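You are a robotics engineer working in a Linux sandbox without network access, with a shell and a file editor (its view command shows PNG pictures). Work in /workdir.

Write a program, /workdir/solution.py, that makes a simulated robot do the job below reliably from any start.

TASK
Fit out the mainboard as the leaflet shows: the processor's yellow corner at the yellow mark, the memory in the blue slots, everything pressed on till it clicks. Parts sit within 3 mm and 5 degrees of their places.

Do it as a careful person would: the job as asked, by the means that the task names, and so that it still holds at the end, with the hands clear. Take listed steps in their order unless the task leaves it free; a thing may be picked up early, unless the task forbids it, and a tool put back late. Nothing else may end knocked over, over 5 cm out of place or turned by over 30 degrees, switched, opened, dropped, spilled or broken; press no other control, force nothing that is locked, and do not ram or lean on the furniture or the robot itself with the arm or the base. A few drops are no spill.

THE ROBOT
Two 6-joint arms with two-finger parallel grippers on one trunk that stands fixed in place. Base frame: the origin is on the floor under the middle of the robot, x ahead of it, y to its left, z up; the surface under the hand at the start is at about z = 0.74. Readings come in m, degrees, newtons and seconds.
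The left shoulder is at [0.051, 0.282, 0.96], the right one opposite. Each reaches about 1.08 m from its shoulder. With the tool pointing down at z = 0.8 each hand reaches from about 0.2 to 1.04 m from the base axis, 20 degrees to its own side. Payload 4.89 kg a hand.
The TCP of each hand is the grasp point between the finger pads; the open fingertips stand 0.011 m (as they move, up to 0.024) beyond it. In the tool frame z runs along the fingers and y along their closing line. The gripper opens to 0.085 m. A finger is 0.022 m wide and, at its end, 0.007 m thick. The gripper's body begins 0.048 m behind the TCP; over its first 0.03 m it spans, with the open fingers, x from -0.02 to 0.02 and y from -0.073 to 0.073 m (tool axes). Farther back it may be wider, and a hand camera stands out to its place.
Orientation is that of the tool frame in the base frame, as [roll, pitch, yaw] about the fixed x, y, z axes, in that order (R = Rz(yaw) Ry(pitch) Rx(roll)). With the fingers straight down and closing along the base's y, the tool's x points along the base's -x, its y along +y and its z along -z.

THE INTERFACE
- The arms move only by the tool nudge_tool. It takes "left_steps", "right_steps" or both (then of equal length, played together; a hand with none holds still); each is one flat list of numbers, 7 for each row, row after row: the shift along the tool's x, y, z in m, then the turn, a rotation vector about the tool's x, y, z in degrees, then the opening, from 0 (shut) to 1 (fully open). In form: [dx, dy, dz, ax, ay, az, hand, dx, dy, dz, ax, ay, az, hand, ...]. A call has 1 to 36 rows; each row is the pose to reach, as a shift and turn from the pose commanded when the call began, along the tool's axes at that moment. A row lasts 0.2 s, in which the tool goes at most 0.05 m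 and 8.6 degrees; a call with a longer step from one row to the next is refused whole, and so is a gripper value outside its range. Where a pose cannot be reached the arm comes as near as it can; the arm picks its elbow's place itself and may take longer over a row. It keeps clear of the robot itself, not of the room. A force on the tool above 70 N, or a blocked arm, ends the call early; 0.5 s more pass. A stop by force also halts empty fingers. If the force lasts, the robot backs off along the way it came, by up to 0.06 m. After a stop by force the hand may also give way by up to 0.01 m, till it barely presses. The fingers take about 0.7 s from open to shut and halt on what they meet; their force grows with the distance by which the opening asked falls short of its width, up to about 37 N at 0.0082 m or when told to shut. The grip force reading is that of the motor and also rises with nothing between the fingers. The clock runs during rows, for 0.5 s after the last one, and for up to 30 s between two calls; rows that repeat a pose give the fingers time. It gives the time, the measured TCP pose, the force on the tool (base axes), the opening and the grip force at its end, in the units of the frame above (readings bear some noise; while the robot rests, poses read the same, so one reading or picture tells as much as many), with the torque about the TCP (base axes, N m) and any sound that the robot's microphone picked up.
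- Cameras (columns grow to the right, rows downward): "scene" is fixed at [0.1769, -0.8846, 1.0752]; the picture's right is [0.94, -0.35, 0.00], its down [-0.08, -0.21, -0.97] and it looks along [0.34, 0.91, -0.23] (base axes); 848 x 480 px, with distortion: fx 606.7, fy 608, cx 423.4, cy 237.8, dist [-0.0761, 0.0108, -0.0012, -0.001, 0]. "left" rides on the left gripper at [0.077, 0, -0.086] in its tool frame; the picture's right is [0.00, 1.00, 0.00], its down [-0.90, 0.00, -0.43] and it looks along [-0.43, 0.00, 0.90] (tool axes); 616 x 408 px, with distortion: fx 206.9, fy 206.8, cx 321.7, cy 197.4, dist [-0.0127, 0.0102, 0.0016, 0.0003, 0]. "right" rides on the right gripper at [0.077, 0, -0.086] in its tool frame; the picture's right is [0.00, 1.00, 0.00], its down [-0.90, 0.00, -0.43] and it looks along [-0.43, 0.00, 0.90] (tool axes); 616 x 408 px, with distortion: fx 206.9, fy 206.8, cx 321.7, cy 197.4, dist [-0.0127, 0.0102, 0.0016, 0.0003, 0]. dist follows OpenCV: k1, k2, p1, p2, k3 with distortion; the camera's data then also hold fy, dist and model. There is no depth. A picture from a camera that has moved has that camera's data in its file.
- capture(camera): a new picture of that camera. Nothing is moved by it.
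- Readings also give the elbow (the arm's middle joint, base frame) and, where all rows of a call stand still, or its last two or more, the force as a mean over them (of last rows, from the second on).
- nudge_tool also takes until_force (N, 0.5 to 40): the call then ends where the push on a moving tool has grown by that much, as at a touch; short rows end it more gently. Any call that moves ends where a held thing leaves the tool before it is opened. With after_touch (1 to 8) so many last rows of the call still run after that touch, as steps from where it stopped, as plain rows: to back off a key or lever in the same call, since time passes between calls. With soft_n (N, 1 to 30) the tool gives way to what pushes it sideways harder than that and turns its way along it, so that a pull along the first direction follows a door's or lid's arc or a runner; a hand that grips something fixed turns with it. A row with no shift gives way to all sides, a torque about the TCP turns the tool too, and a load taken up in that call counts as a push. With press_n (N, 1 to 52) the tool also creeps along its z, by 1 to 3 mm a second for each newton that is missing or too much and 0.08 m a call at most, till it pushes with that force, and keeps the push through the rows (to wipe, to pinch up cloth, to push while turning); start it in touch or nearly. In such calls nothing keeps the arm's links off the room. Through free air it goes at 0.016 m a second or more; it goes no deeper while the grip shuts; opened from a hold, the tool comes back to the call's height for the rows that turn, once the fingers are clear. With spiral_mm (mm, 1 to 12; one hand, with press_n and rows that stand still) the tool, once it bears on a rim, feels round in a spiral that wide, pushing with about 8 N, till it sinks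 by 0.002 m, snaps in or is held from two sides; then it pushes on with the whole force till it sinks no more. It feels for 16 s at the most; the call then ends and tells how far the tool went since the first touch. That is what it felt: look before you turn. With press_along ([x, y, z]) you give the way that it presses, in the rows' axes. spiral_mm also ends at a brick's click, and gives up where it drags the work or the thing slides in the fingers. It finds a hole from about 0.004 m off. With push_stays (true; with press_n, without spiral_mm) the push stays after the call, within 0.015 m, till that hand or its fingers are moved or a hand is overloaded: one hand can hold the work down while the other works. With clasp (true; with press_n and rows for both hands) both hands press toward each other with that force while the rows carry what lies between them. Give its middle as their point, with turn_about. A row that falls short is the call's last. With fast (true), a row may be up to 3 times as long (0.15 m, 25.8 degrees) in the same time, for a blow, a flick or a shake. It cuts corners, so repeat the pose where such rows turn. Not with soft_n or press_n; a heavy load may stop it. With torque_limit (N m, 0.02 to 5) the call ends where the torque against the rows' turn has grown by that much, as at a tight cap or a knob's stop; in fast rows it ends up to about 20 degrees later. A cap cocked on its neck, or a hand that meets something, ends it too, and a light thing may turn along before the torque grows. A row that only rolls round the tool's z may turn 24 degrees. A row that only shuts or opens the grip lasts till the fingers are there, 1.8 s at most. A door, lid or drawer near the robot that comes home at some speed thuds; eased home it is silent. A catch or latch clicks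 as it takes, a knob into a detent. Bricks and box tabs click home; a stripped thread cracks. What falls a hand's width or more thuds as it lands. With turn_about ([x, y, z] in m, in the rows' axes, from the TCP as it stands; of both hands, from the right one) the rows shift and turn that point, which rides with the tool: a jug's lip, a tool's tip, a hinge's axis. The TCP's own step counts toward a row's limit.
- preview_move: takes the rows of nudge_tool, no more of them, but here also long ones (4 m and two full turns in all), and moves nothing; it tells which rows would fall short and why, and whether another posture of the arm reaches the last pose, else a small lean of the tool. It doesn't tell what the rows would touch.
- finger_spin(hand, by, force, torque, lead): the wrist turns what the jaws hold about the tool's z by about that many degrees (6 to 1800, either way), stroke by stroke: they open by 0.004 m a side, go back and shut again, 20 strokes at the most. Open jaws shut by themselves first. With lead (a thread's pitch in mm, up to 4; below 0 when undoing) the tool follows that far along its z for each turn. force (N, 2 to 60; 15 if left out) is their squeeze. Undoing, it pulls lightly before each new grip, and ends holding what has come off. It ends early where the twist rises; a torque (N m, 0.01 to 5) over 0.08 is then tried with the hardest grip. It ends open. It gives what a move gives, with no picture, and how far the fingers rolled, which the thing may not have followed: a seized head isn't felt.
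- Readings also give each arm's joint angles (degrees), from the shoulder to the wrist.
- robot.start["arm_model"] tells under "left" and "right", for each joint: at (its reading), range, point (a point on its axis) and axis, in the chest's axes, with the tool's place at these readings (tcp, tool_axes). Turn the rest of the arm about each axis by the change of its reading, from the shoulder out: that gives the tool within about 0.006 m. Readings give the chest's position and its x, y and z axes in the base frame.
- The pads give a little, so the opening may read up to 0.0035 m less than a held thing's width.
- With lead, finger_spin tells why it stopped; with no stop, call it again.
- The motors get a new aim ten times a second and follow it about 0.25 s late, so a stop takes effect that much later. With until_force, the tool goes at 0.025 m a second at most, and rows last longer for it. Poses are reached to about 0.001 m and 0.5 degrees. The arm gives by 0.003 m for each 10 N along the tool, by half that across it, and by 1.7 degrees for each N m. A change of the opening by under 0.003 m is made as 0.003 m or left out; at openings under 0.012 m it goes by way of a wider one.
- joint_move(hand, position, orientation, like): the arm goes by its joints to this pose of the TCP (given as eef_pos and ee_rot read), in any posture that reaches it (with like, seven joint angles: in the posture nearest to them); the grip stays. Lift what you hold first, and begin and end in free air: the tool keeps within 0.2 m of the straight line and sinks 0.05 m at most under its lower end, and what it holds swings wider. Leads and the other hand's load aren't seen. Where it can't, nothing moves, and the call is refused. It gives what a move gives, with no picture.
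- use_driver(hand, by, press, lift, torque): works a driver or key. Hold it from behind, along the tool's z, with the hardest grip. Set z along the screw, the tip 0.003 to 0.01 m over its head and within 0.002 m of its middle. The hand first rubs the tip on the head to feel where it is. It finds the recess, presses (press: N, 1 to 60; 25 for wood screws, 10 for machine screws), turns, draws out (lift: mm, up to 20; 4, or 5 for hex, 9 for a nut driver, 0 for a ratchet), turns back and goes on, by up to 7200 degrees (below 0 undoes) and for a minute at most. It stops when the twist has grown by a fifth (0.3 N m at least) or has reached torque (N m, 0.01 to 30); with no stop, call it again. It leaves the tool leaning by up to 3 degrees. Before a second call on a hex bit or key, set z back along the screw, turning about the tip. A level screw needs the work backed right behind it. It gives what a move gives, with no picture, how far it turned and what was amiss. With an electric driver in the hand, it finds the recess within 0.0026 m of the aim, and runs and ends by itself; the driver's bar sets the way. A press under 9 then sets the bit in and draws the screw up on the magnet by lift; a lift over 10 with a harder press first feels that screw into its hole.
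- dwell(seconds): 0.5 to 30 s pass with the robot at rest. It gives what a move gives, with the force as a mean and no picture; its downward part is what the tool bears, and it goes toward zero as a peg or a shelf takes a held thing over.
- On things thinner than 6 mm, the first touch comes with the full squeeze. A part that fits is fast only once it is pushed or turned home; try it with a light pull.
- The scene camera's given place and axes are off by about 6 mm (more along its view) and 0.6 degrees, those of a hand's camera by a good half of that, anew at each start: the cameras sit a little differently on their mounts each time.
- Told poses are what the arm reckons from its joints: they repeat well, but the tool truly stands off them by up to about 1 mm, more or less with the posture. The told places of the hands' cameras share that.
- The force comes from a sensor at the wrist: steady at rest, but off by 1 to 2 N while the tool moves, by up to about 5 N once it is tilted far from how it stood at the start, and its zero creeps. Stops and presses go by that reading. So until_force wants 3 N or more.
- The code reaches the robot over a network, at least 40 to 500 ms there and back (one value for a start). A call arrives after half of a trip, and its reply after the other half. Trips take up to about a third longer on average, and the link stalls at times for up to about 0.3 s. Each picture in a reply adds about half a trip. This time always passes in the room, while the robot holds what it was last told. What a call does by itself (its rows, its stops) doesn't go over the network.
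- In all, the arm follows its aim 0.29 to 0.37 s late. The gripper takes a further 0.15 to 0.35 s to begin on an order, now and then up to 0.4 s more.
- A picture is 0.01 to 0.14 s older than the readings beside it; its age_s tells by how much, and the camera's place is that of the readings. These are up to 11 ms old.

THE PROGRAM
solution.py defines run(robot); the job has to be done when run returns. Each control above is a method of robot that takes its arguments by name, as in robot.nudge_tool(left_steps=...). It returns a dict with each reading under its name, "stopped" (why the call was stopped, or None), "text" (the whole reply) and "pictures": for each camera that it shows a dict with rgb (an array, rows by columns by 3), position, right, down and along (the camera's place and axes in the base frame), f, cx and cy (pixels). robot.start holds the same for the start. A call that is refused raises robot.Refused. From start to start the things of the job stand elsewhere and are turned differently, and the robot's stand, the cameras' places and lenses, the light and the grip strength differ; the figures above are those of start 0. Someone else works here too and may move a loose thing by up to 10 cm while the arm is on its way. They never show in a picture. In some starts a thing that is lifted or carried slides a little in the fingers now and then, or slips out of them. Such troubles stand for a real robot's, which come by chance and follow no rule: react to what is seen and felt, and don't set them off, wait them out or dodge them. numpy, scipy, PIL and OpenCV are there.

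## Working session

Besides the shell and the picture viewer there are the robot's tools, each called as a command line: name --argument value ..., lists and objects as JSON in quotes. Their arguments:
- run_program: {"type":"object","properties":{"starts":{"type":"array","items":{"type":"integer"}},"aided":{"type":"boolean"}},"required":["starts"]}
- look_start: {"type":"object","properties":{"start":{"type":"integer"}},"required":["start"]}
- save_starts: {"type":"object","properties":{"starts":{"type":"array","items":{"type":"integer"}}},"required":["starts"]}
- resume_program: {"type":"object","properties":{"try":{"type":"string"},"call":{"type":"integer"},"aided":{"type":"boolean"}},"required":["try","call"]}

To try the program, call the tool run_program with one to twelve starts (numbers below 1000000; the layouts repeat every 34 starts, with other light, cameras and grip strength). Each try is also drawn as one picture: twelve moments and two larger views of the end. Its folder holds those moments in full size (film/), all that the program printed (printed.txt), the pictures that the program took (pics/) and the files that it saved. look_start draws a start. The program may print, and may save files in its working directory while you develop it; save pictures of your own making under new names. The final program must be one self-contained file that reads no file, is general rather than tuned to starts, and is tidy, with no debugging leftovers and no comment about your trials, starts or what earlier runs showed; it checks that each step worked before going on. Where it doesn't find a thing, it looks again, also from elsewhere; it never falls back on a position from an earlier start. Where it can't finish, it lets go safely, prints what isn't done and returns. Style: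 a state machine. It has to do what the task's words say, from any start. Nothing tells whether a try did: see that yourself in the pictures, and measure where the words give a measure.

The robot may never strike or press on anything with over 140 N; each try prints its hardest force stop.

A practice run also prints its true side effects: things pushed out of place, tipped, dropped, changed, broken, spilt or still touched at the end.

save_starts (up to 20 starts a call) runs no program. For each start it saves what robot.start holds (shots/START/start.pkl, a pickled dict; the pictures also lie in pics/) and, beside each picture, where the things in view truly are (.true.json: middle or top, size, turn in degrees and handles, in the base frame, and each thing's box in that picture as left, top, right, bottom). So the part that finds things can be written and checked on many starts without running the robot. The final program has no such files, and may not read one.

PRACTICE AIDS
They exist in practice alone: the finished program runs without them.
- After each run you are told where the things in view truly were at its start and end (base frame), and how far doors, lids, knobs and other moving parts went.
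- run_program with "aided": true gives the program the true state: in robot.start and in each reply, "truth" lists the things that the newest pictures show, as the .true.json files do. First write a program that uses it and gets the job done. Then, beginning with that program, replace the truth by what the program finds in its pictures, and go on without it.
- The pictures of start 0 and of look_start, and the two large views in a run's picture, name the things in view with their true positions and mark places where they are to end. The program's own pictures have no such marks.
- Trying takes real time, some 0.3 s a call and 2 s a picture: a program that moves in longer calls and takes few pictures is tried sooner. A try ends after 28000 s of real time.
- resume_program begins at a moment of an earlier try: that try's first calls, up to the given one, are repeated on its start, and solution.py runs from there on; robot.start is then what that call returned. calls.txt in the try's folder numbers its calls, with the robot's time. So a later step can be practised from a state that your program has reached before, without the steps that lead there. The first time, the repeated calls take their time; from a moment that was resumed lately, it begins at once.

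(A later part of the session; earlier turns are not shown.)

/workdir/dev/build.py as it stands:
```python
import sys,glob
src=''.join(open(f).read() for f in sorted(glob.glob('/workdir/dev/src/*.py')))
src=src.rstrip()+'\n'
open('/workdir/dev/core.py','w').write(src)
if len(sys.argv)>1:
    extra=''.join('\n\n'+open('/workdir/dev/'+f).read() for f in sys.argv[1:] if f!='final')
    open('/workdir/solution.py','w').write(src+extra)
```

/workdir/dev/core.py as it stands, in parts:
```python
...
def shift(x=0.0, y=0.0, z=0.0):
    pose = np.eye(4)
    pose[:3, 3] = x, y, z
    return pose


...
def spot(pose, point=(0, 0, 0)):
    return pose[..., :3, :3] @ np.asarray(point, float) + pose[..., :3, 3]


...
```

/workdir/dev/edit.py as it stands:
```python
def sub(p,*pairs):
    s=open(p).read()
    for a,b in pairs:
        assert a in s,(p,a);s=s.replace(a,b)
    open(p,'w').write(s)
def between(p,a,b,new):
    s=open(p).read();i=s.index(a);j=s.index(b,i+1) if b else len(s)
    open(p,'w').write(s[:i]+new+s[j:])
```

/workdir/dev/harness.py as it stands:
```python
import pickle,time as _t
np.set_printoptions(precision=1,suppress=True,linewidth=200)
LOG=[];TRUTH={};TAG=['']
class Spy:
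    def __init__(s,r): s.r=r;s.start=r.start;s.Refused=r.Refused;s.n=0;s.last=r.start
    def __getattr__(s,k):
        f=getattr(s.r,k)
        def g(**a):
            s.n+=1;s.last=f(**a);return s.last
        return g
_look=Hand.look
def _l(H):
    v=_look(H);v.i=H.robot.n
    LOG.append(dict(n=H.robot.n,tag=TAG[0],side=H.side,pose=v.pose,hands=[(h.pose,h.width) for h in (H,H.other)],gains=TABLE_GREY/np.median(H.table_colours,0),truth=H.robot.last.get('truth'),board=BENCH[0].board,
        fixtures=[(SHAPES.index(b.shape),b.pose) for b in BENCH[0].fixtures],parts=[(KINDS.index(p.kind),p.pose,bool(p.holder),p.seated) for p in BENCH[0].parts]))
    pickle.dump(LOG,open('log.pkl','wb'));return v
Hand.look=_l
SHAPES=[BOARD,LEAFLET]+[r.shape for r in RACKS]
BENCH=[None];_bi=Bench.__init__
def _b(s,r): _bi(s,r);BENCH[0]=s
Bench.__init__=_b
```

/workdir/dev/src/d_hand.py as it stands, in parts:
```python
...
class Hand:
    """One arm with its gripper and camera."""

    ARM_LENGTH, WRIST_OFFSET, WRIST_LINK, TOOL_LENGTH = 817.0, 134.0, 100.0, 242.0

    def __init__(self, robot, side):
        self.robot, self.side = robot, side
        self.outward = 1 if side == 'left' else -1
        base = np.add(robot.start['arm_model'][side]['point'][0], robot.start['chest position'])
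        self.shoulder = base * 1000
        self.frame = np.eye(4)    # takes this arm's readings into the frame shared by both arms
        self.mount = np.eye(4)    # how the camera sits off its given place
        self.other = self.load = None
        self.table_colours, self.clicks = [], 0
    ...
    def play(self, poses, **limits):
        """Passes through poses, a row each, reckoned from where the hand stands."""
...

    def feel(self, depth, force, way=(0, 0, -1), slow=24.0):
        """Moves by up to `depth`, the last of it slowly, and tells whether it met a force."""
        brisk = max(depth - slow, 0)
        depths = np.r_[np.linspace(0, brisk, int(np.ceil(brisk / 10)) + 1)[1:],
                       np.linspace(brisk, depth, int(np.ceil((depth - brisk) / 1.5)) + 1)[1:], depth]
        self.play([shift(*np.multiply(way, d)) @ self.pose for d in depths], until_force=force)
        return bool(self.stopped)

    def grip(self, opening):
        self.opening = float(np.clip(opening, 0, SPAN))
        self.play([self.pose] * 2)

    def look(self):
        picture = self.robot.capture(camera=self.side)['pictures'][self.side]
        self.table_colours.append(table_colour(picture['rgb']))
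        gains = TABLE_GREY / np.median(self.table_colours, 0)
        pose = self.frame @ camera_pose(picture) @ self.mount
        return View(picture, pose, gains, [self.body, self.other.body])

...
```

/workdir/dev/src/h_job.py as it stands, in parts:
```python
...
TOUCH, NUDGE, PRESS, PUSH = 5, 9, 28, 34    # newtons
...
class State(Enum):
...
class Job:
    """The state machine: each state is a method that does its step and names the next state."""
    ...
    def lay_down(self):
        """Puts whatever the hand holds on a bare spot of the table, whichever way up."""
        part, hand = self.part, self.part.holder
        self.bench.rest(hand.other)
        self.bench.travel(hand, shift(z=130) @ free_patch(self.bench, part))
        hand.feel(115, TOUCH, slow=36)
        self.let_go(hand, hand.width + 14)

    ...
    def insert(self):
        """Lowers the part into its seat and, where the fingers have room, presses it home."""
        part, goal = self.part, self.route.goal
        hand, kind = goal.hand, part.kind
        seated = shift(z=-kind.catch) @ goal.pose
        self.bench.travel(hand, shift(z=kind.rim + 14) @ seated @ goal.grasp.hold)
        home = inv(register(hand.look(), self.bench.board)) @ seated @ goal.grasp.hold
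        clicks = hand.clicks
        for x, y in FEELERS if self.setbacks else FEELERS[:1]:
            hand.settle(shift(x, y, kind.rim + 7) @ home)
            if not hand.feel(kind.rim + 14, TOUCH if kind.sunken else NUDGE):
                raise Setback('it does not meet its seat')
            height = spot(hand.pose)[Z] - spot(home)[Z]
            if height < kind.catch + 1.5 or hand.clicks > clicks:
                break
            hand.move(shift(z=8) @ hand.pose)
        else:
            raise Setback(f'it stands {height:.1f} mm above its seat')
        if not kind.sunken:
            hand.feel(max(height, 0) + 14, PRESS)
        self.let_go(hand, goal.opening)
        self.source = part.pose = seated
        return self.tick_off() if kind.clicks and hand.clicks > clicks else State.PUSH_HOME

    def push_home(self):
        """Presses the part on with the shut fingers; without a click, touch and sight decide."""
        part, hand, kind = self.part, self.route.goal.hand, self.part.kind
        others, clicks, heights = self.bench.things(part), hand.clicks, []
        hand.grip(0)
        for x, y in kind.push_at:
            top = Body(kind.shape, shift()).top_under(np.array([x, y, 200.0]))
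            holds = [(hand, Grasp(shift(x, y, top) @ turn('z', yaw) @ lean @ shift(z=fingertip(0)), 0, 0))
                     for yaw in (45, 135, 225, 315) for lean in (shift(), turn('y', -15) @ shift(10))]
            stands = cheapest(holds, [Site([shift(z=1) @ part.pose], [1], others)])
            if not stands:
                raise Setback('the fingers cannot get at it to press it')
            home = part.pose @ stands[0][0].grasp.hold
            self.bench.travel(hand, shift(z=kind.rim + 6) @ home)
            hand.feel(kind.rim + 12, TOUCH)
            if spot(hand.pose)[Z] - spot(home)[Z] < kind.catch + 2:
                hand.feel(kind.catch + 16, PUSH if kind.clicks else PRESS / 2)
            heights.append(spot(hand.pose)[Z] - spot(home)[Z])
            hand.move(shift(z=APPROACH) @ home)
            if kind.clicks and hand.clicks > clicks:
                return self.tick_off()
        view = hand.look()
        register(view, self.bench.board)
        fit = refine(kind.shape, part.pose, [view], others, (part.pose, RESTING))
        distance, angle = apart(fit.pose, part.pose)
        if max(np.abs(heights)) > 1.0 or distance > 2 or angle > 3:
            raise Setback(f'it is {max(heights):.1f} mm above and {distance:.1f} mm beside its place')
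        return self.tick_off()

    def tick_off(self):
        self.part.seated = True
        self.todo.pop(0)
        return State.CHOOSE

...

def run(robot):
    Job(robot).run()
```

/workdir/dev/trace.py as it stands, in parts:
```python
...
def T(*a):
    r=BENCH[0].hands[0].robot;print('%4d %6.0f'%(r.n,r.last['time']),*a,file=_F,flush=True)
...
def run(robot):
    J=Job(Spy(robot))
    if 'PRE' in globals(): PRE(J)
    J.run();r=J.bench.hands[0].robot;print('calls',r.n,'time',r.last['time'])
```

run_program --starts '[24,3,7,10]' --aided true

```text
start 24: the program crashed; ended at 7 s after 6 calls; force stops 0; side effects: none; picture: runs/011_start24/film.png
truly, at the start (base frame, m): processor middle [0.463, -0.149, 0.756], turned -90.0 degrees; processor heat sink middle [0.576, -0.187, 0.758], turned 136.0 degrees; coin cell middle [0.463, -0.209, 0.756], turned -90.0 degrees; push pin middle [0.573, -0.275, 0.762], turned -90.0 degrees; push pin middle [0.613, -0.275, 0.762], turned -90.0 degrees; push pin middle [0.653, -0.275, 0.762], turned -90.0 degrees; push pin middle [0.693, -0.275, 0.762], turned -90.0 degrees; cooler fan middle [0.711, -0.148, 0.747], turned -74.0 degrees; memory stick middle [0.673, 0.369, 0.76], turned -90.0 degrees; memory stick middle [0.673, 0.333, 0.76], turned -90.0 degrees; memory stick middle [0.673, 0.297, 0.76], turned -90.0 degrees; memory stick middle [0.673, 0.261, 0.76], turned -90.0 degrees; red video card middle [0.524, 0.323, 0.784], turned -90.0 degrees; blue network card middle [0.466, 0.335, 0.784], turned -90.0 degrees; security module middle [0.468, 0.247, 0.757], turned -90.0 degrees; narrow heat sink middle [0.444, -0.072, 0.752], turned -115.0 degrees
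truly, at the end (base frame, m): processor middle [0.463, -0.149, 0.756], turned -90.0 degrees; processor heat sink middle [0.576, -0.187, 0.758], turned 136.0 degrees; coin cell middle [0.463, -0.209, 0.756], turned -90.0 degrees; push pin middle [0.573, -0.275, 0.762], turned -90.0 degrees; push pin middle [0.613, -0.275, 0.762], turned -90.0 degrees; push pin middle [0.653, -0.275, 0.762], turned -90.0 degrees; push pin middle [0.693, -0.275, 0.762], turned -90.0 degrees; cooler fan middle [0.711, -0.148, 0.747], turned -74.0 degrees; memory stick middle [0.673, 0.369, 0.76], turned -90.0 degrees; memory stick middle [0.673, 0.333, 0.76], turned -90.0 degrees; memory stick middle [0.673, 0.297, 0.76], turned -90.0 degrees; memory stick middle [0.673, 0.261, 0.76], turned -90.0 degrees; red video card middle [0.524, 0.323, 0.784], turned -90.0 degrees; blue network card middle [0.466, 0.335, 0.784], turned -90.0 degrees; security module middle [0.468, 0.247, 0.757], turned -90.0 degrees; narrow heat sink middle [0.444, -0.072, 0.752], turned -115.0 degrees
Traceback (most recent call last):
  File "solution.py", line 1845, in g
    try: return f(J)
                ~^^^
  File "solution.py", line 1434, in find_board
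    fits = search(BOARD, views, [], (600, 0), 350, attitudes(), [bench.table])
  File "solution.py", line 1857, in g
    if s: T('  ',name,s)
          ~^^^^^^^^^^^^^
  File "solution.py", line 1828, in T
    r=BENCH[0].hands[0].robot;print('%4d %6.0f'%(r.n,r.last['time']),*a,file=_F,flush=True)
                                                     ~~~~~~^^^^^^^^
KeyError: 'time'

During handling of the above exception, another exception occurred:

Traceback (most recent call last):
  File "solution.py", line 1847, in g
    T('!!',repr(e),'' if isinstance(e,Setback) else traceback.format_exc(),[B(h.pose) for h in J.bench.hands]);raise
    ~^^^^^^^^^^^^^^^^^^^^^^^^^^^^^^^^^^^^^^^^^^^^^^^^^^^^^^^^^^^^^^^^^^^^^^^^^^^^^^^^^^^^^^^^^^^^^^^^^^^^^^^^^
  File "solution.py", line 1828, in T
    r=BENCH[0].hands[0].robot;print('%4d %6.0f'%(r.n,r.last['time']),*a,file=_F,flush=True)
                                                     ~~~~~~^^^^^^^^
KeyError: 'time'

During handling of the above exception, another exception occurred:

Traceback (most recent call last):
  File "solution.py", line 1879, in run
    J.run();r=J.bench.hands[0].robot;print('calls',r.n,'time',r.last['time'])
    ~~~~~^^
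  File "solution.py", line 1418, in run
    state = getattr(self, state.name.lower())()
  File "solution.py", line 1849, in g
    if name!='choose': T('   end cpu %.1f'%(_t.process_time()-c),B(J.part.pose) if J.part else '',_truth(J))
                       ~^^^^^^^^^^^^^^^^^^^^^^^^^^^^^^^^^^^^^^^^^^^^^^^^^^^^^^^^^^^^^^^^^^^^^^^^^^^^^^^^^^^^
  File "solution.py", line 1828, in T
    r=BENCH[0].hands[0].robot;print('%4d %6.0f'%(r.n,r.last['time']),*a,file=_F,flush=True)
                                                     ~~~~~~^^^^^^^^
KeyError: 'time'

start 3: the program crashed; ended at 8 s after 6 calls; force stops 0; side effects: none; picture: runs/011_start3/film.png
truly, at the start (base frame, m): processor middle [0.456, -0.148, 0.756], turned -87.0 degrees; processor heat sink middle [0.571, -0.14, 0.758], turned 65.0 degrees; coin cell middle [0.463, -0.209, 0.756], turned -90.0 degrees; push pin middle [0.573, -0.275, 0.762], turned -90.0 degrees; push pin middle [0.613, -0.275, 0.762], turned -90.0 degrees; push pin middle [0.653, -0.275, 0.762], turned -90.0 degrees; push pin middle [0.693, -0.275, 0.762], turned -90.0 degrees; cooler fan middle [0.706, -0.168, 0.747], turned 77.0 degrees; memory stick middle [0.673, 0.369, 0.76], turned -90.0 degrees; memory stick middle [0.673, 0.333, 0.76], turned -90.0 degrees; memory stick middle [0.673, 0.297, 0.76], turned -90.0 degrees; memory stick middle [0.673, 0.261, 0.76], turned -90.0 degrees; red video card middle [0.524, 0.323, 0.784], turned -90.0 degrees; blue network card middle [0.466, 0.335, 0.784], turned -90.0 degrees; security module middle [0.468, 0.247, 0.757], turned -90.0 degrees; narrow heat sink middle [0.441, 0.078, 0.752], turned -36.0 degrees
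truly, at the end (base frame, m): processor middle [0.456, -0.148, 0.756], turned -87.0 degrees; processor heat sink middle [0.571, -0.14, 0.758], turned 65.0 degrees; coin cell middle [0.463, -0.209, 0.756], turned -90.0 degrees; push pin middle [0.573, -0.275, 0.762], turned -90.0 degrees; push pin middle [0.613, -0.275, 0.762], turned -90.0 degrees; push pin middle [0.653, -0.275, 0.762], turned -90.0 degrees; push pin middle [0.693, -0.275, 0.762], turned -90.0 degrees; cooler fan middle [0.706, -0.168, 0.747], turned 77.0 degrees; memory stick middle [0.673, 0.369, 0.76], turned -90.0 degrees; memory stick middle [0.673, 0.333, 0.76], turned -90.0 degrees; memory stick middle [0.673, 0.297, 0.76], turned -90.0 degrees; memory stick middle [0.673, 0.261, 0.76], turned -90.0 degrees; red video card middle [0.524, 0.323, 0.784], turned -90.0 degrees; blue network card middle [0.466, 0.335, 0.784], turned -90.0 degrees; security module middle [0.468, 0.247, 0.757], turned -90.0 degrees; narrow heat sink middle [0.441, 0.078, 0.752], turned -36.0 degrees
Traceback (most recent call last):
  File "solution.py", line 1845, in g
    try: return f(J)
                ~^^^
  File "solution.py", line 1434, in find_board
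    fits = search(BOARD, views, [], (600, 0), 350, attitudes(), [bench.table])
  File "solution.py", line 1857, in g
    if s: T('  ',name,s)
          ~^^^^^^^^^^^^^
  File "solution.py", line 1828, in T
    r=BENCH[0].hands[0].robot;print('%4d %6.0f'%(r.n,r.last['time']),*a,file=_F,flush=True)
                                                     ~~~~~~^^^^^^^^
KeyError: 'time'

During handling of the above exception, another exception occurred:

Traceback (most recent call last):
  File "solution.py", line 1847, in g
    T('!!',repr(e),'' if isinstance(e,Setback) else traceback.format_exc(),[B(h.pose) for h in J.bench.hands]);raise
    ~^^^^^^^^^^^^^^^^^^^^^^^^^^^^^^^^^^^^^^^^^^^^^^^^^^^^^^^^^^^^^^^^^^^^^^^^^^^^^^^^^^^^^^^^^^^^^^^^^^^^^^^^^
  File "solution.py", line 1828, in T
    r=BENCH[0].hands[0].robot;print('%4d %6.0f'%(r.n,r.last['time']),*a,file=_F,flush=True)
                                                     ~~~~~~^^^^^^^^
KeyError: 'time'

During handling of the above exception, another exception occurred:

Traceback (most recent call last):
  File "solution.py", line 1879, in run
    J.run();r=J.bench.hands[0].robot;print('calls',r.n,'time',r.last['time'])
    ~~~~~^^
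  File "solution.py", line 1418, in run
    state = getattr(self, state.name.lower())()
  File "solution.py", line 1849, in g
    if name!='choose': T('   end cpu %.1f'%(_t.process_time()-c),B(J.part.pose) if J.part else '',_truth(J))
                       ~^^^^^^^^^^^^^^^^^^^^^^^^^^^^^^^^^^^^^^^^^^^^^^^^^^^^^^^^^^^^^^^^^^^^^^^^^^^^^^^^^^^^
  File "solution.py", line 1828, in T
    r=BENCH[0].hands[0].robot;print('%4d %6.0f'%(r.n,r.last['time']),*a,file=_F,flush=True)
                                                     ~~~~~~^^^^^^^^
KeyError: 'time'

start 7: the program crashed; ended at 9 s after 6 calls; force stops 0; side effects: none; picture: runs/011_start7/film.png
truly, at the start (base frame, m): processor middle [0.412, -0.149, 0.756], turned -88.0 degrees; processor heat sink middle [0.564, -0.155, 0.758], turned 4.0 degrees; coin cell middle [0.413, -0.209, 0.756], turned -90.0 degrees; push pin middle [0.523, -0.275, 0.762], turned -90.0 degrees; push pin middle [0.563, -0.275, 0.762], turned -90.0 degrees; push pin middle [0.603, -0.275, 0.762], turned -90.0 degrees; push pin middle [0.643, -0.275, 0.762], turned -90.0 degrees; cooler fan middle [0.418, -0.303, 0.747], turned 133.0 degrees; memory stick middle [0.623, 0.369, 0.76], turned -90.0 degrees; memory stick middle [0.623, 0.333, 0.76], turned -90.0 degrees; memory stick middle [0.623, 0.297, 0.76], turned -90.0 degrees; memory stick middle [0.623, 0.261, 0.76], turned -90.0 degrees; red video card middle [0.474, 0.323, 0.784], turned -90.0 degrees; blue network card middle [0.416, 0.335, 0.784], turned -90.0 degrees; security module middle [0.418, 0.247, 0.757], turned -90.0 degrees; narrow heat sink middle [0.363, 0.255, 0.752], turned 62.0 degrees
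truly, at the end (base frame, m): processor middle [0.412, -0.149, 0.756], turned -88.0 degrees; processor heat sink middle [0.564, -0.155, 0.758], turned 4.0 degrees; coin cell middle [0.413, -0.209, 0.756], turned -90.0 degrees; push pin middle [0.523, -0.275, 0.762], turned -90.0 degrees; push pin middle [0.563, -0.275, 0.762], turned -90.0 degrees; push pin middle [0.603, -0.275, 0.762], turned -90.0 degrees; push pin middle [0.643, -0.275, 0.762], turned -90.0 degrees; cooler fan middle [0.418, -0.303, 0.747], turned 133.0 degrees; memory stick middle [0.623, 0.369, 0.76], turned -90.0 degrees; memory stick middle [0.623, 0.333, 0.76], turned -90.0 degrees; memory stick middle [0.623, 0.297, 0.76], turned -90.0 degrees; memory stick middle [0.623, 0.261, 0.76], turned -90.0 degrees; red video card middle [0.474, 0.323, 0.784], turned -90.0 degrees; blue network card middle [0.416, 0.335, 0.784], turned -90.0 degrees; security module middle [0.418, 0.247, 0.757], turned -90.0 degrees; narrow heat sink middle [0.363, 0.255, 0.752], turned 62.0 degrees
Traceback (most recent call last):
  File "solution.py", line 1845, in g
    try: return f(J)
                ~^^^
  File "solution.py", line 1434, in find_board
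    fits = search(BOARD, views, [], (600, 0), 350, attitudes(), [bench.table])
  File "solution.py", line 1857, in g
    if s: T('  ',name,s)
          ~^^^^^^^^^^^^^
  File "solution.py", line 1828, in T
    r=BENCH[0].hands[0].robot;print('%4d %6.0f'%(r.n,r.last['time']),*a,file=_F,flush=True)
                                                     ~~~~~~^^^^^^^^
KeyError: 'time'

During handling of the above exception, another exception occurred:

Traceback (most recent call last):
  File "solution.py", line 1847, in g
    T('!!',repr(e),'' if isinstance(e,Setback) else traceback.format_exc(),[B(h.pose) for h in J.bench.hands]);raise
    ~^^^^^^^^^^^^^^^^^^^^^^^^^^^^^^^^^^^^^^^^^^^^^^^^^^^^^^^^^^^^^^^^^^^^^^^^^^^^^^^^^^^^^^^^^^^^^^^^^^^^^^^^^
  File "solution.py", line 1828, in T
    r=BENCH[0].hands[0].robot;print('%4d %6.0f'%(r.n,r.last['time']),*a,file=_F,flush=True)
                                                     ~~~~~~^^^^^^^^
KeyError: 'time'

During handling of the above exception, another exception occurred:

Traceback (most recent call last):
  File "solution.py", line 1879, in run
    J.run();r=J.bench.hands[0].robot;print('calls',r.n,'time',r.last['time'])
    ~~~~~^^
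  File "solution.py", line 1418, in run
    state = getattr(self, state.name.lower())()
  File "solution.py", line 1849, in g
    if name!='choose': T('   end cpu %.1f'%(_t.process_time()-c),B(J.part.pose) if J.part else '',_truth(J))
                       ~^^^^^^^^^^^^^^^^^^^^^^^^^^^^^^^^^^^^^^^^^^^^^^^^^^^^^^^^^^^^^^^^^^^^^^^^^^^^^^^^^^^^
  File "solution.py", line 1828, in T
    r=BENCH[0].hands[0].robot;print('%4d %6.0f'%(r.n,r.last['time']),*a,file=_F,flush=True)
                                                     ~~~~~~^^^^^^^^
KeyError: 'time'

start 10: the program crashed; ended at 8 s after 6 calls; force stops 0; side effects: none; picture: runs/011_start10/film.png
truly, at the start (base frame, m): processor middle [0.413, -0.199, 0.756], turned -90.0 degrees; processor heat sink middle [0.518, -0.184, 0.758], turned -103.0 degrees; coin cell middle [0.413, -0.259, 0.756], turned -90.0 degrees; push pin middle [0.523, -0.325, 0.762], turned -90.0 degrees; push pin middle [0.563, -0.325, 0.762], turned -90.0 degrees; push pin middle [0.603, -0.325, 0.762], turned -90.0 degrees; push pin middle [0.643, -0.325, 0.762], turned -90.0 degrees; cooler fan middle [0.721, -0.195, 0.747], turned 80.0 degrees; memory stick middle [0.623, 0.319, 0.76], turned -90.0 degrees; memory stick middle [0.623, 0.283, 0.76], turned -90.0 degrees; memory stick middle [0.623, 0.247, 0.76], turned -90.0 degrees; memory stick middle [0.623, 0.211, 0.76], turned -90.0 degrees; red video card middle [0.474, 0.273, 0.784], turned -90.0 degrees; blue network card middle [0.416, 0.285, 0.784], turned -90.0 degrees; security module middle [0.418, 0.197, 0.757], turned -90.0 degrees; narrow heat sink middle [0.4, 0.112, 0.752], turned -137.0 degrees
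truly, at the end (base frame, m): processor middle [0.413, -0.199, 0.756], turned -90.0 degrees; processor heat sink middle [0.518, -0.184, 0.758], turned -103.0 degrees; coin cell middle [0.413, -0.259, 0.756], turned -90.0 degrees; push pin middle [0.523, -0.325, 0.762], turned -90.0 degrees; push pin middle [0.563, -0.325, 0.762], turned -90.0 degrees; push pin middle [0.603, -0.325, 0.762], turned -90.0 degrees; push pin middle [0.643, -0.325, 0.762], turned -90.0 degrees; cooler fan middle [0.721, -0.195, 0.747], turned 80.0 degrees; memory stick middle [0.623, 0.319, 0.76], turned -90.0 degrees; memory stick middle [0.623, 0.283, 0.76], turned -90.0 degrees; memory stick middle [0.623, 0.247, 0.76], turned -90.0 degrees; memory stick middle [0.623, 0.211, 0.76], turned -90.0 degrees; red video card middle [0.474, 0.273, 0.784], turned -90.0 degrees; blue network card middle [0.416, 0.285, 0.784], turned -90.0 degrees; security module middle [0.418, 0.197, 0.757], turned -90.0 degrees; narrow heat sink middle [0.4, 0.112, 0.752], turned -137.0 degrees
Traceback (most recent call last):
  File "solution.py", line 1845, in g
    try: return f(J)
                ~^^^
  File "solution.py", line 1434, in find_board
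    fits = search(BOARD, views, [], (600, 0), 350, attitudes(), [bench.table])
  File "solution.py", line 1857, in g
    if s: T('  ',name,s)
          ~^^^^^^^^^^^^^
  File "solution.py", line 1828, in T
    r=BENCH[0].hands[0].robot;print('%4d %6.0f'%(r.n,r.last['time']),*a,file=_F,flush=True)
                                                     ~~~~~~^^^^^^^^
KeyError: 'time'

During handling of the above exception, another exception occurred:

Traceback (most recent call last):
  File "solution.py", line 1847, in g
    T('!!',repr(e),'' if isinstance(e,Setback) else traceback.format_exc(),[B(h.pose) for h in J.bench.hands]);raise
    ~^^^^^^^^^^^^^^^^^^^^^^^^^^^^^^^^^^^^^^^^^^^^^^^^^^^^^^^^^^^^^^^^^^^^^^^^^^^^^^^^^^^^^^^^^^^^^^^^^^^^^^^^^
  File "solution.py", line 1828, in T
    r=BENCH[0].hands[0].robot;print('%4d %6.0f'%(r.n,r.last['time']),*a,file=_F,flush=True)
                                                     ~~~~~~^^^^^^^^
KeyError: 'time'

During handling of the above exception, another exception occurred:

Traceback (most recent call last):
  File "solution.py", line 1879, in run
    J.run();r=J.bench.hands[0].robot;print('calls',r.n,'time',r.last['time'])
    ~~~~~^^
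  File "solution.py", line 1418, in run
    state = getattr(self, state.name.lower())()
  File "solution.py", line 1849, in g
    if name!='choose': T('   end cpu %.1f'%(_t.process_time()-c),B(J.part.pose) if J.part else '',_truth(J))
                       ~^^^^^^^^^^^^^^^^^^^^^^^^^^^^^^^^^^^^^^^^^^^^^^^^^^^^^^^^^^^^^^^^^^^^^^^^^^^^^^^^^^^^
  File "solution.py", line 1828, in T
    r=BENCH[0].hands[0].robot;print('%4d %6.0f'%(r.n,r.last['time']),*a,file=_F,flush=True)
                                                     ~~~~~~^^^^^^^^
KeyError: 'time'
```

```bash
cd /workdir/dev; python3 - <<'EOF'
from edit import *
sub('harness.py',("s.n+=1;s.last=f(**a);return s.last","s.n+=1;r=f(**a);s.last={**s.last,**r};return r"))
sub('trace.py',("    J.run();r=J.bench","    try: J.run()\n    except Exception as e: print('CRASH',repr(e))\n    r=J.bench"))
EOF
python3 build.py harness.py trace.py
```

```text
(no output)
```

run_program --starts '[24]' --aided true

```text
start 24: the program ran to its end; ended at 840 s after 459 calls; force stops 0; side effects: none; picture: runs/012_start24/film.png
truly, at the start (base frame, m): processor middle [0.463, -0.149, 0.756], turned -90.0 degrees; processor heat sink middle [0.576, -0.187, 0.758], turned 136.0 degrees; coin cell middle [0.463, -0.209, 0.756], turned -90.0 degrees; push pin middle [0.573, -0.275, 0.762], turned -90.0 degrees; push pin middle [0.613, -0.275, 0.762], turned -90.0 degrees; push pin middle [0.653, -0.275, 0.762], turned -90.0 degrees; push pin middle [0.693, -0.275, 0.762], turned -90.0 degrees; cooler fan middle [0.711, -0.148, 0.747], turned -74.0 degrees; memory stick middle [0.673, 0.369, 0.76], turned -90.0 degrees; memory stick middle [0.673, 0.333, 0.76], turned -90.0 degrees; memory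 stick middle [0.673, 0.297, 0.76], turned -90.0 degrees; memory stick middle [0.673, 0.261, 0.76], turned -90.0 degrees; red video card middle [0.524, 0.323, 0.784], turned -90.0 degrees; blue network card middle [0.466, 0.335, 0.784], turned -90.0 degrees; security module middle [0.468, 0.247, 0.757], turned -90.0 degrees; narrow heat sink middle [0.444, -0.072, 0.752], turned -115.0 degrees
truly, at the end (base frame, m): processor heat sink middle [0.648, 0.06, 0.786], turned 90.0 degrees; coin cell middle [0.463, -0.209, 0.756], turned -90.0 degrees; push pin middle [0.573, -0.275, 0.762], turned -90.0 degrees; push pin middle [0.613, -0.275, 0.762], turned -90.0 degrees; push pin middle [0.653, -0.275, 0.762], turned -90.0 degrees; push pin middle [0.693, -0.275, 0.762], turned -90.0 degrees; cooler fan middle [0.711, -0.148, 0.747], turned -74.0 degrees; memory stick middle [0.673, 0.369, 0.76], turned -90.0 degrees; memory stick middle [0.673, 0.333, 0.76], turned -90.0 degrees; memory stick middle [0.673, 0.297, 0.76], turned -90.0 degrees; memory stick middle [0.673, 0.261, 0.76], turned -90.0 degrees; red video card middle [0.524, 0.323, 0.784], turned -90.0 degrees; blue network card middle [0.466, 0.335, 0.784], turned -90.0 degrees; security module middle [0.468, 0.247, 0.757], turned -90.0 degrees; narrow heat sink middle [0.444, -0.072, 0.752], turned -115.0 degrees; narrow heat sink middle [0.435, 0.106, 0.752], turned -113.0 degrees
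processor heat sink, PUSH_HOME: it is -1.8 mm above and 0.2 mm beside its place
processor heat sink, PUSH_HOME: it is -2.4 mm above and 0.6 mm beside its place
processor heat sink, PUSH_HOME: it is -2.3 mm above and 0.6 mm beside its place
processor heat sink, PUSH_HOME: it is -2.5 mm above and 0.3 mm beside its place
processor heat sink, PUSH_HOME: it is -2.4 mm above and 0.5 mm beside its place
processor heat sink, PUSH_HOME: it is -2.3 mm above and 0.6 mm beside its place
processor heat sink, PUSH_HOME: it is -2.4 mm above and 0.5 mm beside its place
processor heat sink, PUSH_HOME: it is -2.4 mm above and 0.4 mm beside its place
processor heat sink, PUSH_HOME: it is -2.5 mm above and 0.6 mm beside its place
not fitted: processor heat sink, push pin, push pin, push pin, push pin, cooler fan, square heat sink, narrow heat sink, narrow heat sink, memory stick, memory stick, memory stick, memory stick, security module, coin cell, network card, video card
calls 459 time 839.9
```

```bash
cd /workdir/runs/012_start24; head -130 trace.txt | cut -c1-170
```

```text
   0      0 == find_board 
   6      7    search [611.9 59.3 768.2 y0.1 t0.5] q0.26
   6      7    end cpu 4.9  
   6      7 == calibrate 
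  20     35    calibrate mount [ 4.2 -0.6  4.4  0.1 -0.3  0.2] board [612.2  60.2 760.4]
  36     65    calibrate mount [-2.1 -3.6  4.1  0.   0.  -0.1] board [612.8  60.8 760.2]
  36     65    end cpu 1.0  
  36     65 == survey 
  62     97    search [234.2 -46.4 -20.1 y-2.1 t0.3] q0.45
  62     97    search [-115.9 254.4 -20.0 y-0.2 t1.0] q0.40
  62     97    search [60.0 256.3 -19.7 y0.0 t0.3] q0.39
  62     97    search [21.1 -335.5 -21.1 y-180.0 t0.2] q0.57
  62     97    search [-148.6 -234.5 -19.1 y-0.1 t1.4] q0.47
  62     97    search [-36.0 -247.4 -20.4 y46.1 t0.5] q0.52
  62     97    search [98.5 -207.9 -20.2 y-164.0 t0.2] q0.57
  62     97    search [-154.5 -357.5 -20.6 y13.8 t0.1] q0.40
  62     97    search [-178.5 43.8 -25.1 y-23.1 t0.0] q0.57
  62     97    search [-167.8 -132.6 -24.8 y154.9 t0.0] q0.48
  62     97    end cpu 101.9  
  62     97 == choose 
  62     97 == locate processor
  69    136    refine [-149.0 -209.7 -5.8 y-0.1 t4.4] q0.51 moved 1.0 4.4
  69    136    refine [-148.9 -209.6 -5.7 y0.1 t0.1] q0.48 moved 1.0 0.3
  69    136    end cpu 0.3 [-148.9 -209.6 -5.7 y0.1 t0.1] truth-mine [ 0.9 -0.4 -0.9] yaw 0.0 tilt 0.0
  69    136 == pick processor
  69    136    plan_route r(w37.5 o60 y-0 t0 c0.0+0.0)=>r(w37.5 o46 y-0 t0 c1.3+0.0)
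  71    138    refine [-148.7 -209.8 -5.7 y0.1 t0.1] q0.61 moved 0.3 0.0
  75    146    feel r 45 5N -> False [-148.8 -209.9 14.7 y-0.1 t0.1] F[ 0.6 -1.2  0.8] w59.3 clicks 0
  76    148    grip r 0.0 -> 37.6 F[ 0.7 -1.   0.6]
  77    150    feel r 30 18N -> False [-149.3 -210.3 44.5 y-0.1 t0.2] F[ 0.7 -0.9 -1.1] w37.6 clicks 0
  77    150    end cpu 0.4 [-149.1 -209.8 23.8 y0.1 t0.1] truth-mine [ 0.1 -1.2 -0.4] yaw 0.0 tilt 1.0
  77    150 == measure processor
  82    159    register [-0.3  0.4 -0.3]
  82    159    register [ 0.3  0.6 -0.3]
  83    163    plan_route r(w37.6 o46 y-1 t1 c1.6+0.0)=>r(w37.6 o46 y-1 t1 c1.6+0.0)
  83    163    end cpu 0.6 [-64.5 -0.2 102.9 y55.2 t1.3] truth-mine [ 1.3  0.6 -1.5] yaw 55.0 tilt 1.0
  83    163    inhand change [-0.3 -0.5  0.6 -0.4  1.3 -0. ] q 0.43
  83    163 == insert processor
  86    168    register [-0.1 -0.   0. ]
  90    174    feel r 18 5N -> True [35.5 -0.7 27.8 y0.1 t1.1] F[ 0.5 -0.8  0.9] w37.6 clicks 0
  91    175    grip r 45.6 -> 46.4 F[ 0.3 -1.   0.2]
  92    178    feel r 45 20N -> False [34.8 -1.4 72.8 y0.1 t1.1] F[ 0.6 -1.  -0.1] w46.4 clicks 0
  92    178    end cpu 0.1 [35.0 0.0 3.0 y0.0 t0.0] truth-mine [ 0.8  0.  -0.6] yaw 0.0 tilt 0.0
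  92    178 == push_home processor
  93    180    grip r 0.0 -> 0.0 F[ 0.7 -0.8 -0.1]
  96    187    feel r 16 5N -> True [34.9 0.1 31.0 y45.3 t0.1] F[ 1.  -0.4  1.5] w0.0 clicks 0
  97    189    feel r 20 14N -> True [35.0 0.1 30.9 y45.3 t0.1] F[ 1.  -0.8  2.6] w0.0 clicks 0
  99    190    register [-0.2 -0.1  0.2]
  99    190    refine [35.4 0.7 2.8 y0.5 t0.0] q0.47 moved 0.9 0.5
  99    190    end cpu 0.1 [35.0 0.0 3.0 y0.0 t0.0] truth-mine [ 0.8  0.  -0.6] yaw 0.0 tilt 0.0
  99    190 == choose processor
  99    190 == locate processor heat sink
 105    198    refine [-35.5 -247.1 -21.4 y45.8 t0.1] q0.60 moved 1.9 0.4
 105    198    refine [-35.5 -247.1 -21.0 y45.8 t0.1] q0.59 moved 1.6 0.4
 105    198    end cpu 0.3 [-35.5 -247.1 -21.0 y45.8 t0.1] truth-mine [ 0.7 -0.2  2.2] yaw 226.0 tilt 0.0
 105    198 == pick processor heat sink
 105    198    plan_route r(w58.0 o80 y45 t0 c0.2+0.0)=>r(w58.0 o72 y-0 t0 c0.4+0.0)
 107    201    refine [-35.2 -247.5 -21.0 y-134.2 t0.1] q0.58 moved 0.4 0.0
 111    208    feel r 45 5N -> False [-35.3 -247.3 9.9 y45.7 t0.1] F[ 0.9 -1.1  0.4] w80.2 clicks 0
 112    210    grip r 0.0 -> 58.1 F[ 0.8 -0.8  0.2]
 113    212    feel r 30 18N -> False [-35.5 -247.3 40.0 y45.7 t0.1] F[ 0.7 -0.5 -2.2] w58.1 clicks 0
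 113    212    end cpu 0.2 [-35.4 -247.6 8.9 y-134.2 t0.1] truth-mine [0.7 0.2 2.3] yaw 226.0 tilt 0.0
 113    212 == measure processor heat sink
 118    221    register [-0.3  0.5 -0.1]
 118    221    register [ 0.5  0.3 -0.1]
 119    225    plan_route r(w58.1 o72 y-1 t0 c0.4+0.0)=>r(w58.1 o72 y-1 t0 c0.4+0.0)
 119    225    end cpu 0.6 [-64.9 0.1 89.1 y-125.0 t0.9] truth-mine [ 0.7 -0.4  2.1] yaw 235.0 tilt 0.0
 119    225    inhand change [ 0.1 -0.   0.1  0.2 -0.4  0.1] q 0.43
 119    225 == insert processor heat sink
 122    230    register [-0.  -0.   0.1]
 126    237    feel r 20 9N -> True [35.3 0.4 38.1 y0.1 t0.4] F[ 0.2 -0.9  0.6] w58.1 clicks 0
 127    240    feel r 14 28N -> False [35.7 0.7 37.2 y0.1 t0.2] F[-6.8 -6.2 26. ] w58.1 clicks 0
 128    241    grip r 72.1 -> 72.6 F[ 1.  -0.6  0.1]
 129    244    feel r 45 20N -> False [35.3 0.7 68.5 y0.1 t0.8] F[ 1.1 -0.8 -0.4] w72.6 clicks 0
 129    244    end cpu 0.1 [35.0 0.0 7.4 y180.0 t0.0] truth-mine [0.8 0.  1.7] yaw 180.0 tilt 0.0
 129    244 == push_home processor heat sink
 130    246    grip r 0.0 -> 0.0 F[ 0.8 -1.1 -0.4]
 134    255    feel r 18 5N -> True [35.5 -0.5 61.9 y45.3 t0.4] F[0.7 0.  1.4] w0.0 clicks 0
 135    257    feel r 16 14N -> True [35.5 -0.5 61.8 y45.3 t0.4] F[ 0.6 -0.5  1.5] w0.0 clicks 0
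 137    258    register [-0.1 -0.1  0.3]
 137    258    refine [35.2 0.0 7.3 y-180.0 t0.1] q0.56 moved 0.2 0.1
 137    258 !! Setback('it is -1.8 mm above and 0.2 mm beside its place')  ['[-193.1 419.7 240.6 y0.2 t0.2]', '[35.5 -0.2 108.6 y44.7 t0.2]']
 137    258    end cpu 0.1 [35.0 0.0 7.4 y180.0 t0.0] truth-mine [0.8 0.  1.7] yaw 180.0 tilt 0.0
 137    258 == recover processor heat sink
 138    260    grip r 5.0 -> 6.1 F[ 0.5 -0.2 -0.1]
 139    263    feel r 45 20N -> False [35.4 -0.2 153.5 y44.8 t0.2] F[ 0.5 -0.1 -0.5] w6.1 clicks 0
 139    263    end cpu 0.0 [35.0 0.0 7.4 y180.0 t0.0] truth-mine [0.8 0.  1.7] yaw 180.0 tilt 0.0
 139    263 == locate processor heat sink
 146    275    refine [35.3 0.6 6.9 y180.0 t0.2] q0.52 moved 0.8 0.2
 146    275    refine [35.3 0.6 6.9 y180.0 t0.1] q0.52 moved 0.8 0.1
 146    275    end cpu 0.3 [35.3 0.6 6.9 y180.0 t0.1] truth-mine [ 0.5 -0.5  2.2] yaw 180.0 tilt 0.0
 146    275 == pick processor heat sink
 146    275    plan_route l(w58.0 o80 y-0 t0 c0.0+0.0)=>l(w58.0 o72 y-0 t0 c0.0+0.0)
 148    277    refine [35.1 0.4 6.9 y-0.0 t0.0] q0.47 moved 0.3 0.0
 152    284    feel l 45 5N -> False [34.9 0.5 38.0 y-0.3 t0.2] F[0.  0.1 0.7] w80.9 clicks 0
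 153    287    grip l 0.0 -> 58.1 F[ 0.4 -0.2  1.1]
 154    289    feel l 30 18N -> False [35.1 0.2 68.3 y-0.3 t0.5] F[-0.1  0.6 -1.9] w58.1 clicks 0
 154    289    end cpu 0.1 [35.4 0.8 36.6 y-0.0 t0.3] truth-mine [0.5 0.3 2.5] yaw 180.0 tilt 1.0
 154    289 == measure processor heat sink
 158    295    register [ 0.1  0.5 -0. ]
 158    295    register [-0.   0.1 -0.7]
 159    300    plan_route l(w58.1 o72 y-1 t0 c0.0+0.0)=>l(w58.1 o72 y-1 t0 c0.0+0.0)
 159    300    end cpu 0.5 [-64.9 -0.0 88.9 y-54.6 t0.3] truth-mine [ 0.7 -0.5  2.2] yaw 125.0 tilt 0.0
 159    300    inhand change [ 0.2 -0.  -0.1 -0.1 -0.3  0. ] q 0.4
 159    300 == insert processor heat sink
 162    305    register [-0.1 -0.1 -0.2]
 166    312    feel l 20 9N -> True [34.3 -0.5 38.3 y-0.2 t0.3] F[ 0.   0.2 -0.4] w58.1 clicks 0
 167    314    feel l 14 28N -> True [34.4 -0.7 37.7 y-0.1 t0.3] F[-0.3  0.5 -0.3] w58.1 clicks 0
 168    316    grip l 72.1 -> 72.6 F[-0.3  0.5  0.4]
 169    319    feel l 45 20N -> False [34.8 -0.7 82.4 y-0.1 t0.3] F[-0.2  0.1 -0.2] w72.6 clicks 0
 169    319    end cpu 0.1 [35.0 0.0 7.4 y0.0 t0.0] truth-mine [0.8 0.  1.7] yaw 180.0 tilt 0.0
 169    319 == push_home processor heat sink
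 170    321    grip l 0.0 -> 0.0 F[-0.1  0.3 -0.2]
 174    330    feel l 18 5N -> True [35.4 0.0 61.2 y45.1 t0.3] F[-0.6 -0.1  1. ] w0.0 clicks 0
 175    331    feel l 16 14N -> True [35.4 0.0 61.2 y45.1 t0.3] F[0.1 0.2 1.6] w0.0 clicks 0
 177    333    register [-0.1 -0.   0.1]
 177    333    refine [34.8 -0.5 7.5 y0.1 t0.1] q0.54 moved 0.6 0.1
 177    333 !! Setback('it is -2.4 mm above and 0.6 mm beside its place')  ['[35.0 -0.2 108.6 y45.1 t0.1]', '[-189.2 -542.0 239.7 y0.2 t0.5]']
 177    333    end cpu 0.1 [35.0 0.0 7.4 y0.0 t0.0] truth-mine [0.8 0.  1.7] yaw 180.0 tilt 0.0
 177    333 == recover processor heat sink
 178    335    grip l 5.0 -> 6.1 F[-0.3  0.4 -0.1]
 179    338    feel l 45 20N -> False [34.8 -0.1 153.2 y45.1 t0.1] F[-0.5  0.3 -0.5] w6.1 clicks 0
 179    338    end cpu 0.0 [35.0 0.0 7.4 y0.0 t0.0] truth-mine [0.8 0.  1.7] yaw 180.0 tilt 0.0
 179    338 == locate processor heat sink
 185    344    refine [35.1 -0.2 6.7 y-0.1 t0.3] q0.49 moved 0.8 0.3
 185    344    refine [35.0 -0.2 6.9 y-0.0 t0.0] q0.48 moved 0.6 0.0
 185    344    end cpu 0.3 [35.0 -0.2 6.9 y-0.0 t0.0] truth-mine [0.8 0.2 2.3] yaw 180.0 tilt 0.0
 185    344 == pick processor heat sink
 185    344    plan_route l(w58.0 o80 y-0 t0 c0.0+1.0)=>l(w58.0 o72 y-0 t0 c0.0+1.0)
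 187    346    refine [35.0 -0.3 6.9 y180.0 t0.0] q0.47 moved 0.1 0.0
```

```bash
cd /workdir/dev; python3 - <<'EOF'
from edit import *
between('src/d_hand.py','    def feel(self','    def grip(self','''    def feel(self, depth, force, way=(0, 0, -1), slow=24.0):
        """Moves by up to `depth`, the last of it slowly, and tells whether it met something."""
        start, way, brisk = self.pose, np.array(way), max(depth - slow, 0)
        depths = np.r_[np.linspace(0, brisk, int(np.ceil(brisk / 15)) + 1)[1:],
                       np.linspace(brisk, depth, int(np.ceil((depth - brisk) / 1.5)) + 1)[1:], depth]
        self.play([shift(*way * d) @ start for d in depths], until_force=force)
        if self.stopped:
            return True
        flex = depth - way @ (spot(self.pose) - spot(start))
        if flex > 2:
            self.play([shift(*-way * flex) @ self.pose] * 2)
        return flex > 2

    def press(self, gap, force):
        """Closes a gap downward, leans on with a force and eases off again."""
        self.feel(gap + self.GIVE * force, force, slow=36)

''')
sub('src/d_hand.py',("134.0, 100.0, 242.0\n","134.0, 100.0, 242.0\n    GIVE = 0.7    # at most so many mm for each newton\n"))
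sub('src/h_job.py',("hand.feel(max(height, 0) + 14, PRESS)","hand.press(max(height, 0), PRESS)"),
("hand.feel(kind.catch + 16, PUSH if kind.clicks else PRESS / 2)","hand.press(kind.catch, PUSH if kind.clicks else PRESS / 2)"),
("if max(np.abs(heights)) > 1.0 or","if not -3.5 < max(heights) < 0.6 or"))
sub('trace.py',("def run(robot):","""_fin=Job.finish
def _finish(J):
    if J.todo and J.part and SKIP:
        print('SKIP',J.part.kind.name);T('SKIP')
        if J.part.holder:
            try: J.lay_down()
            except Exception: return _fin(J)
        J.tick_off();return State.CHOOSE
    return _fin(J)
Job.finish=_finish;SKIP=True;Job.PATIENCE=4
def run(robot):"""))
EOF
python3 build.py harness.py trace.py; (for i in $(seq 40); do sleep 30; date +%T; uptime; ps aux --sort=-%cpu | head -4 | cut -c1-150; done > /tmp/ps.txt 2>&1 &) 
```

```text
(no output)
```

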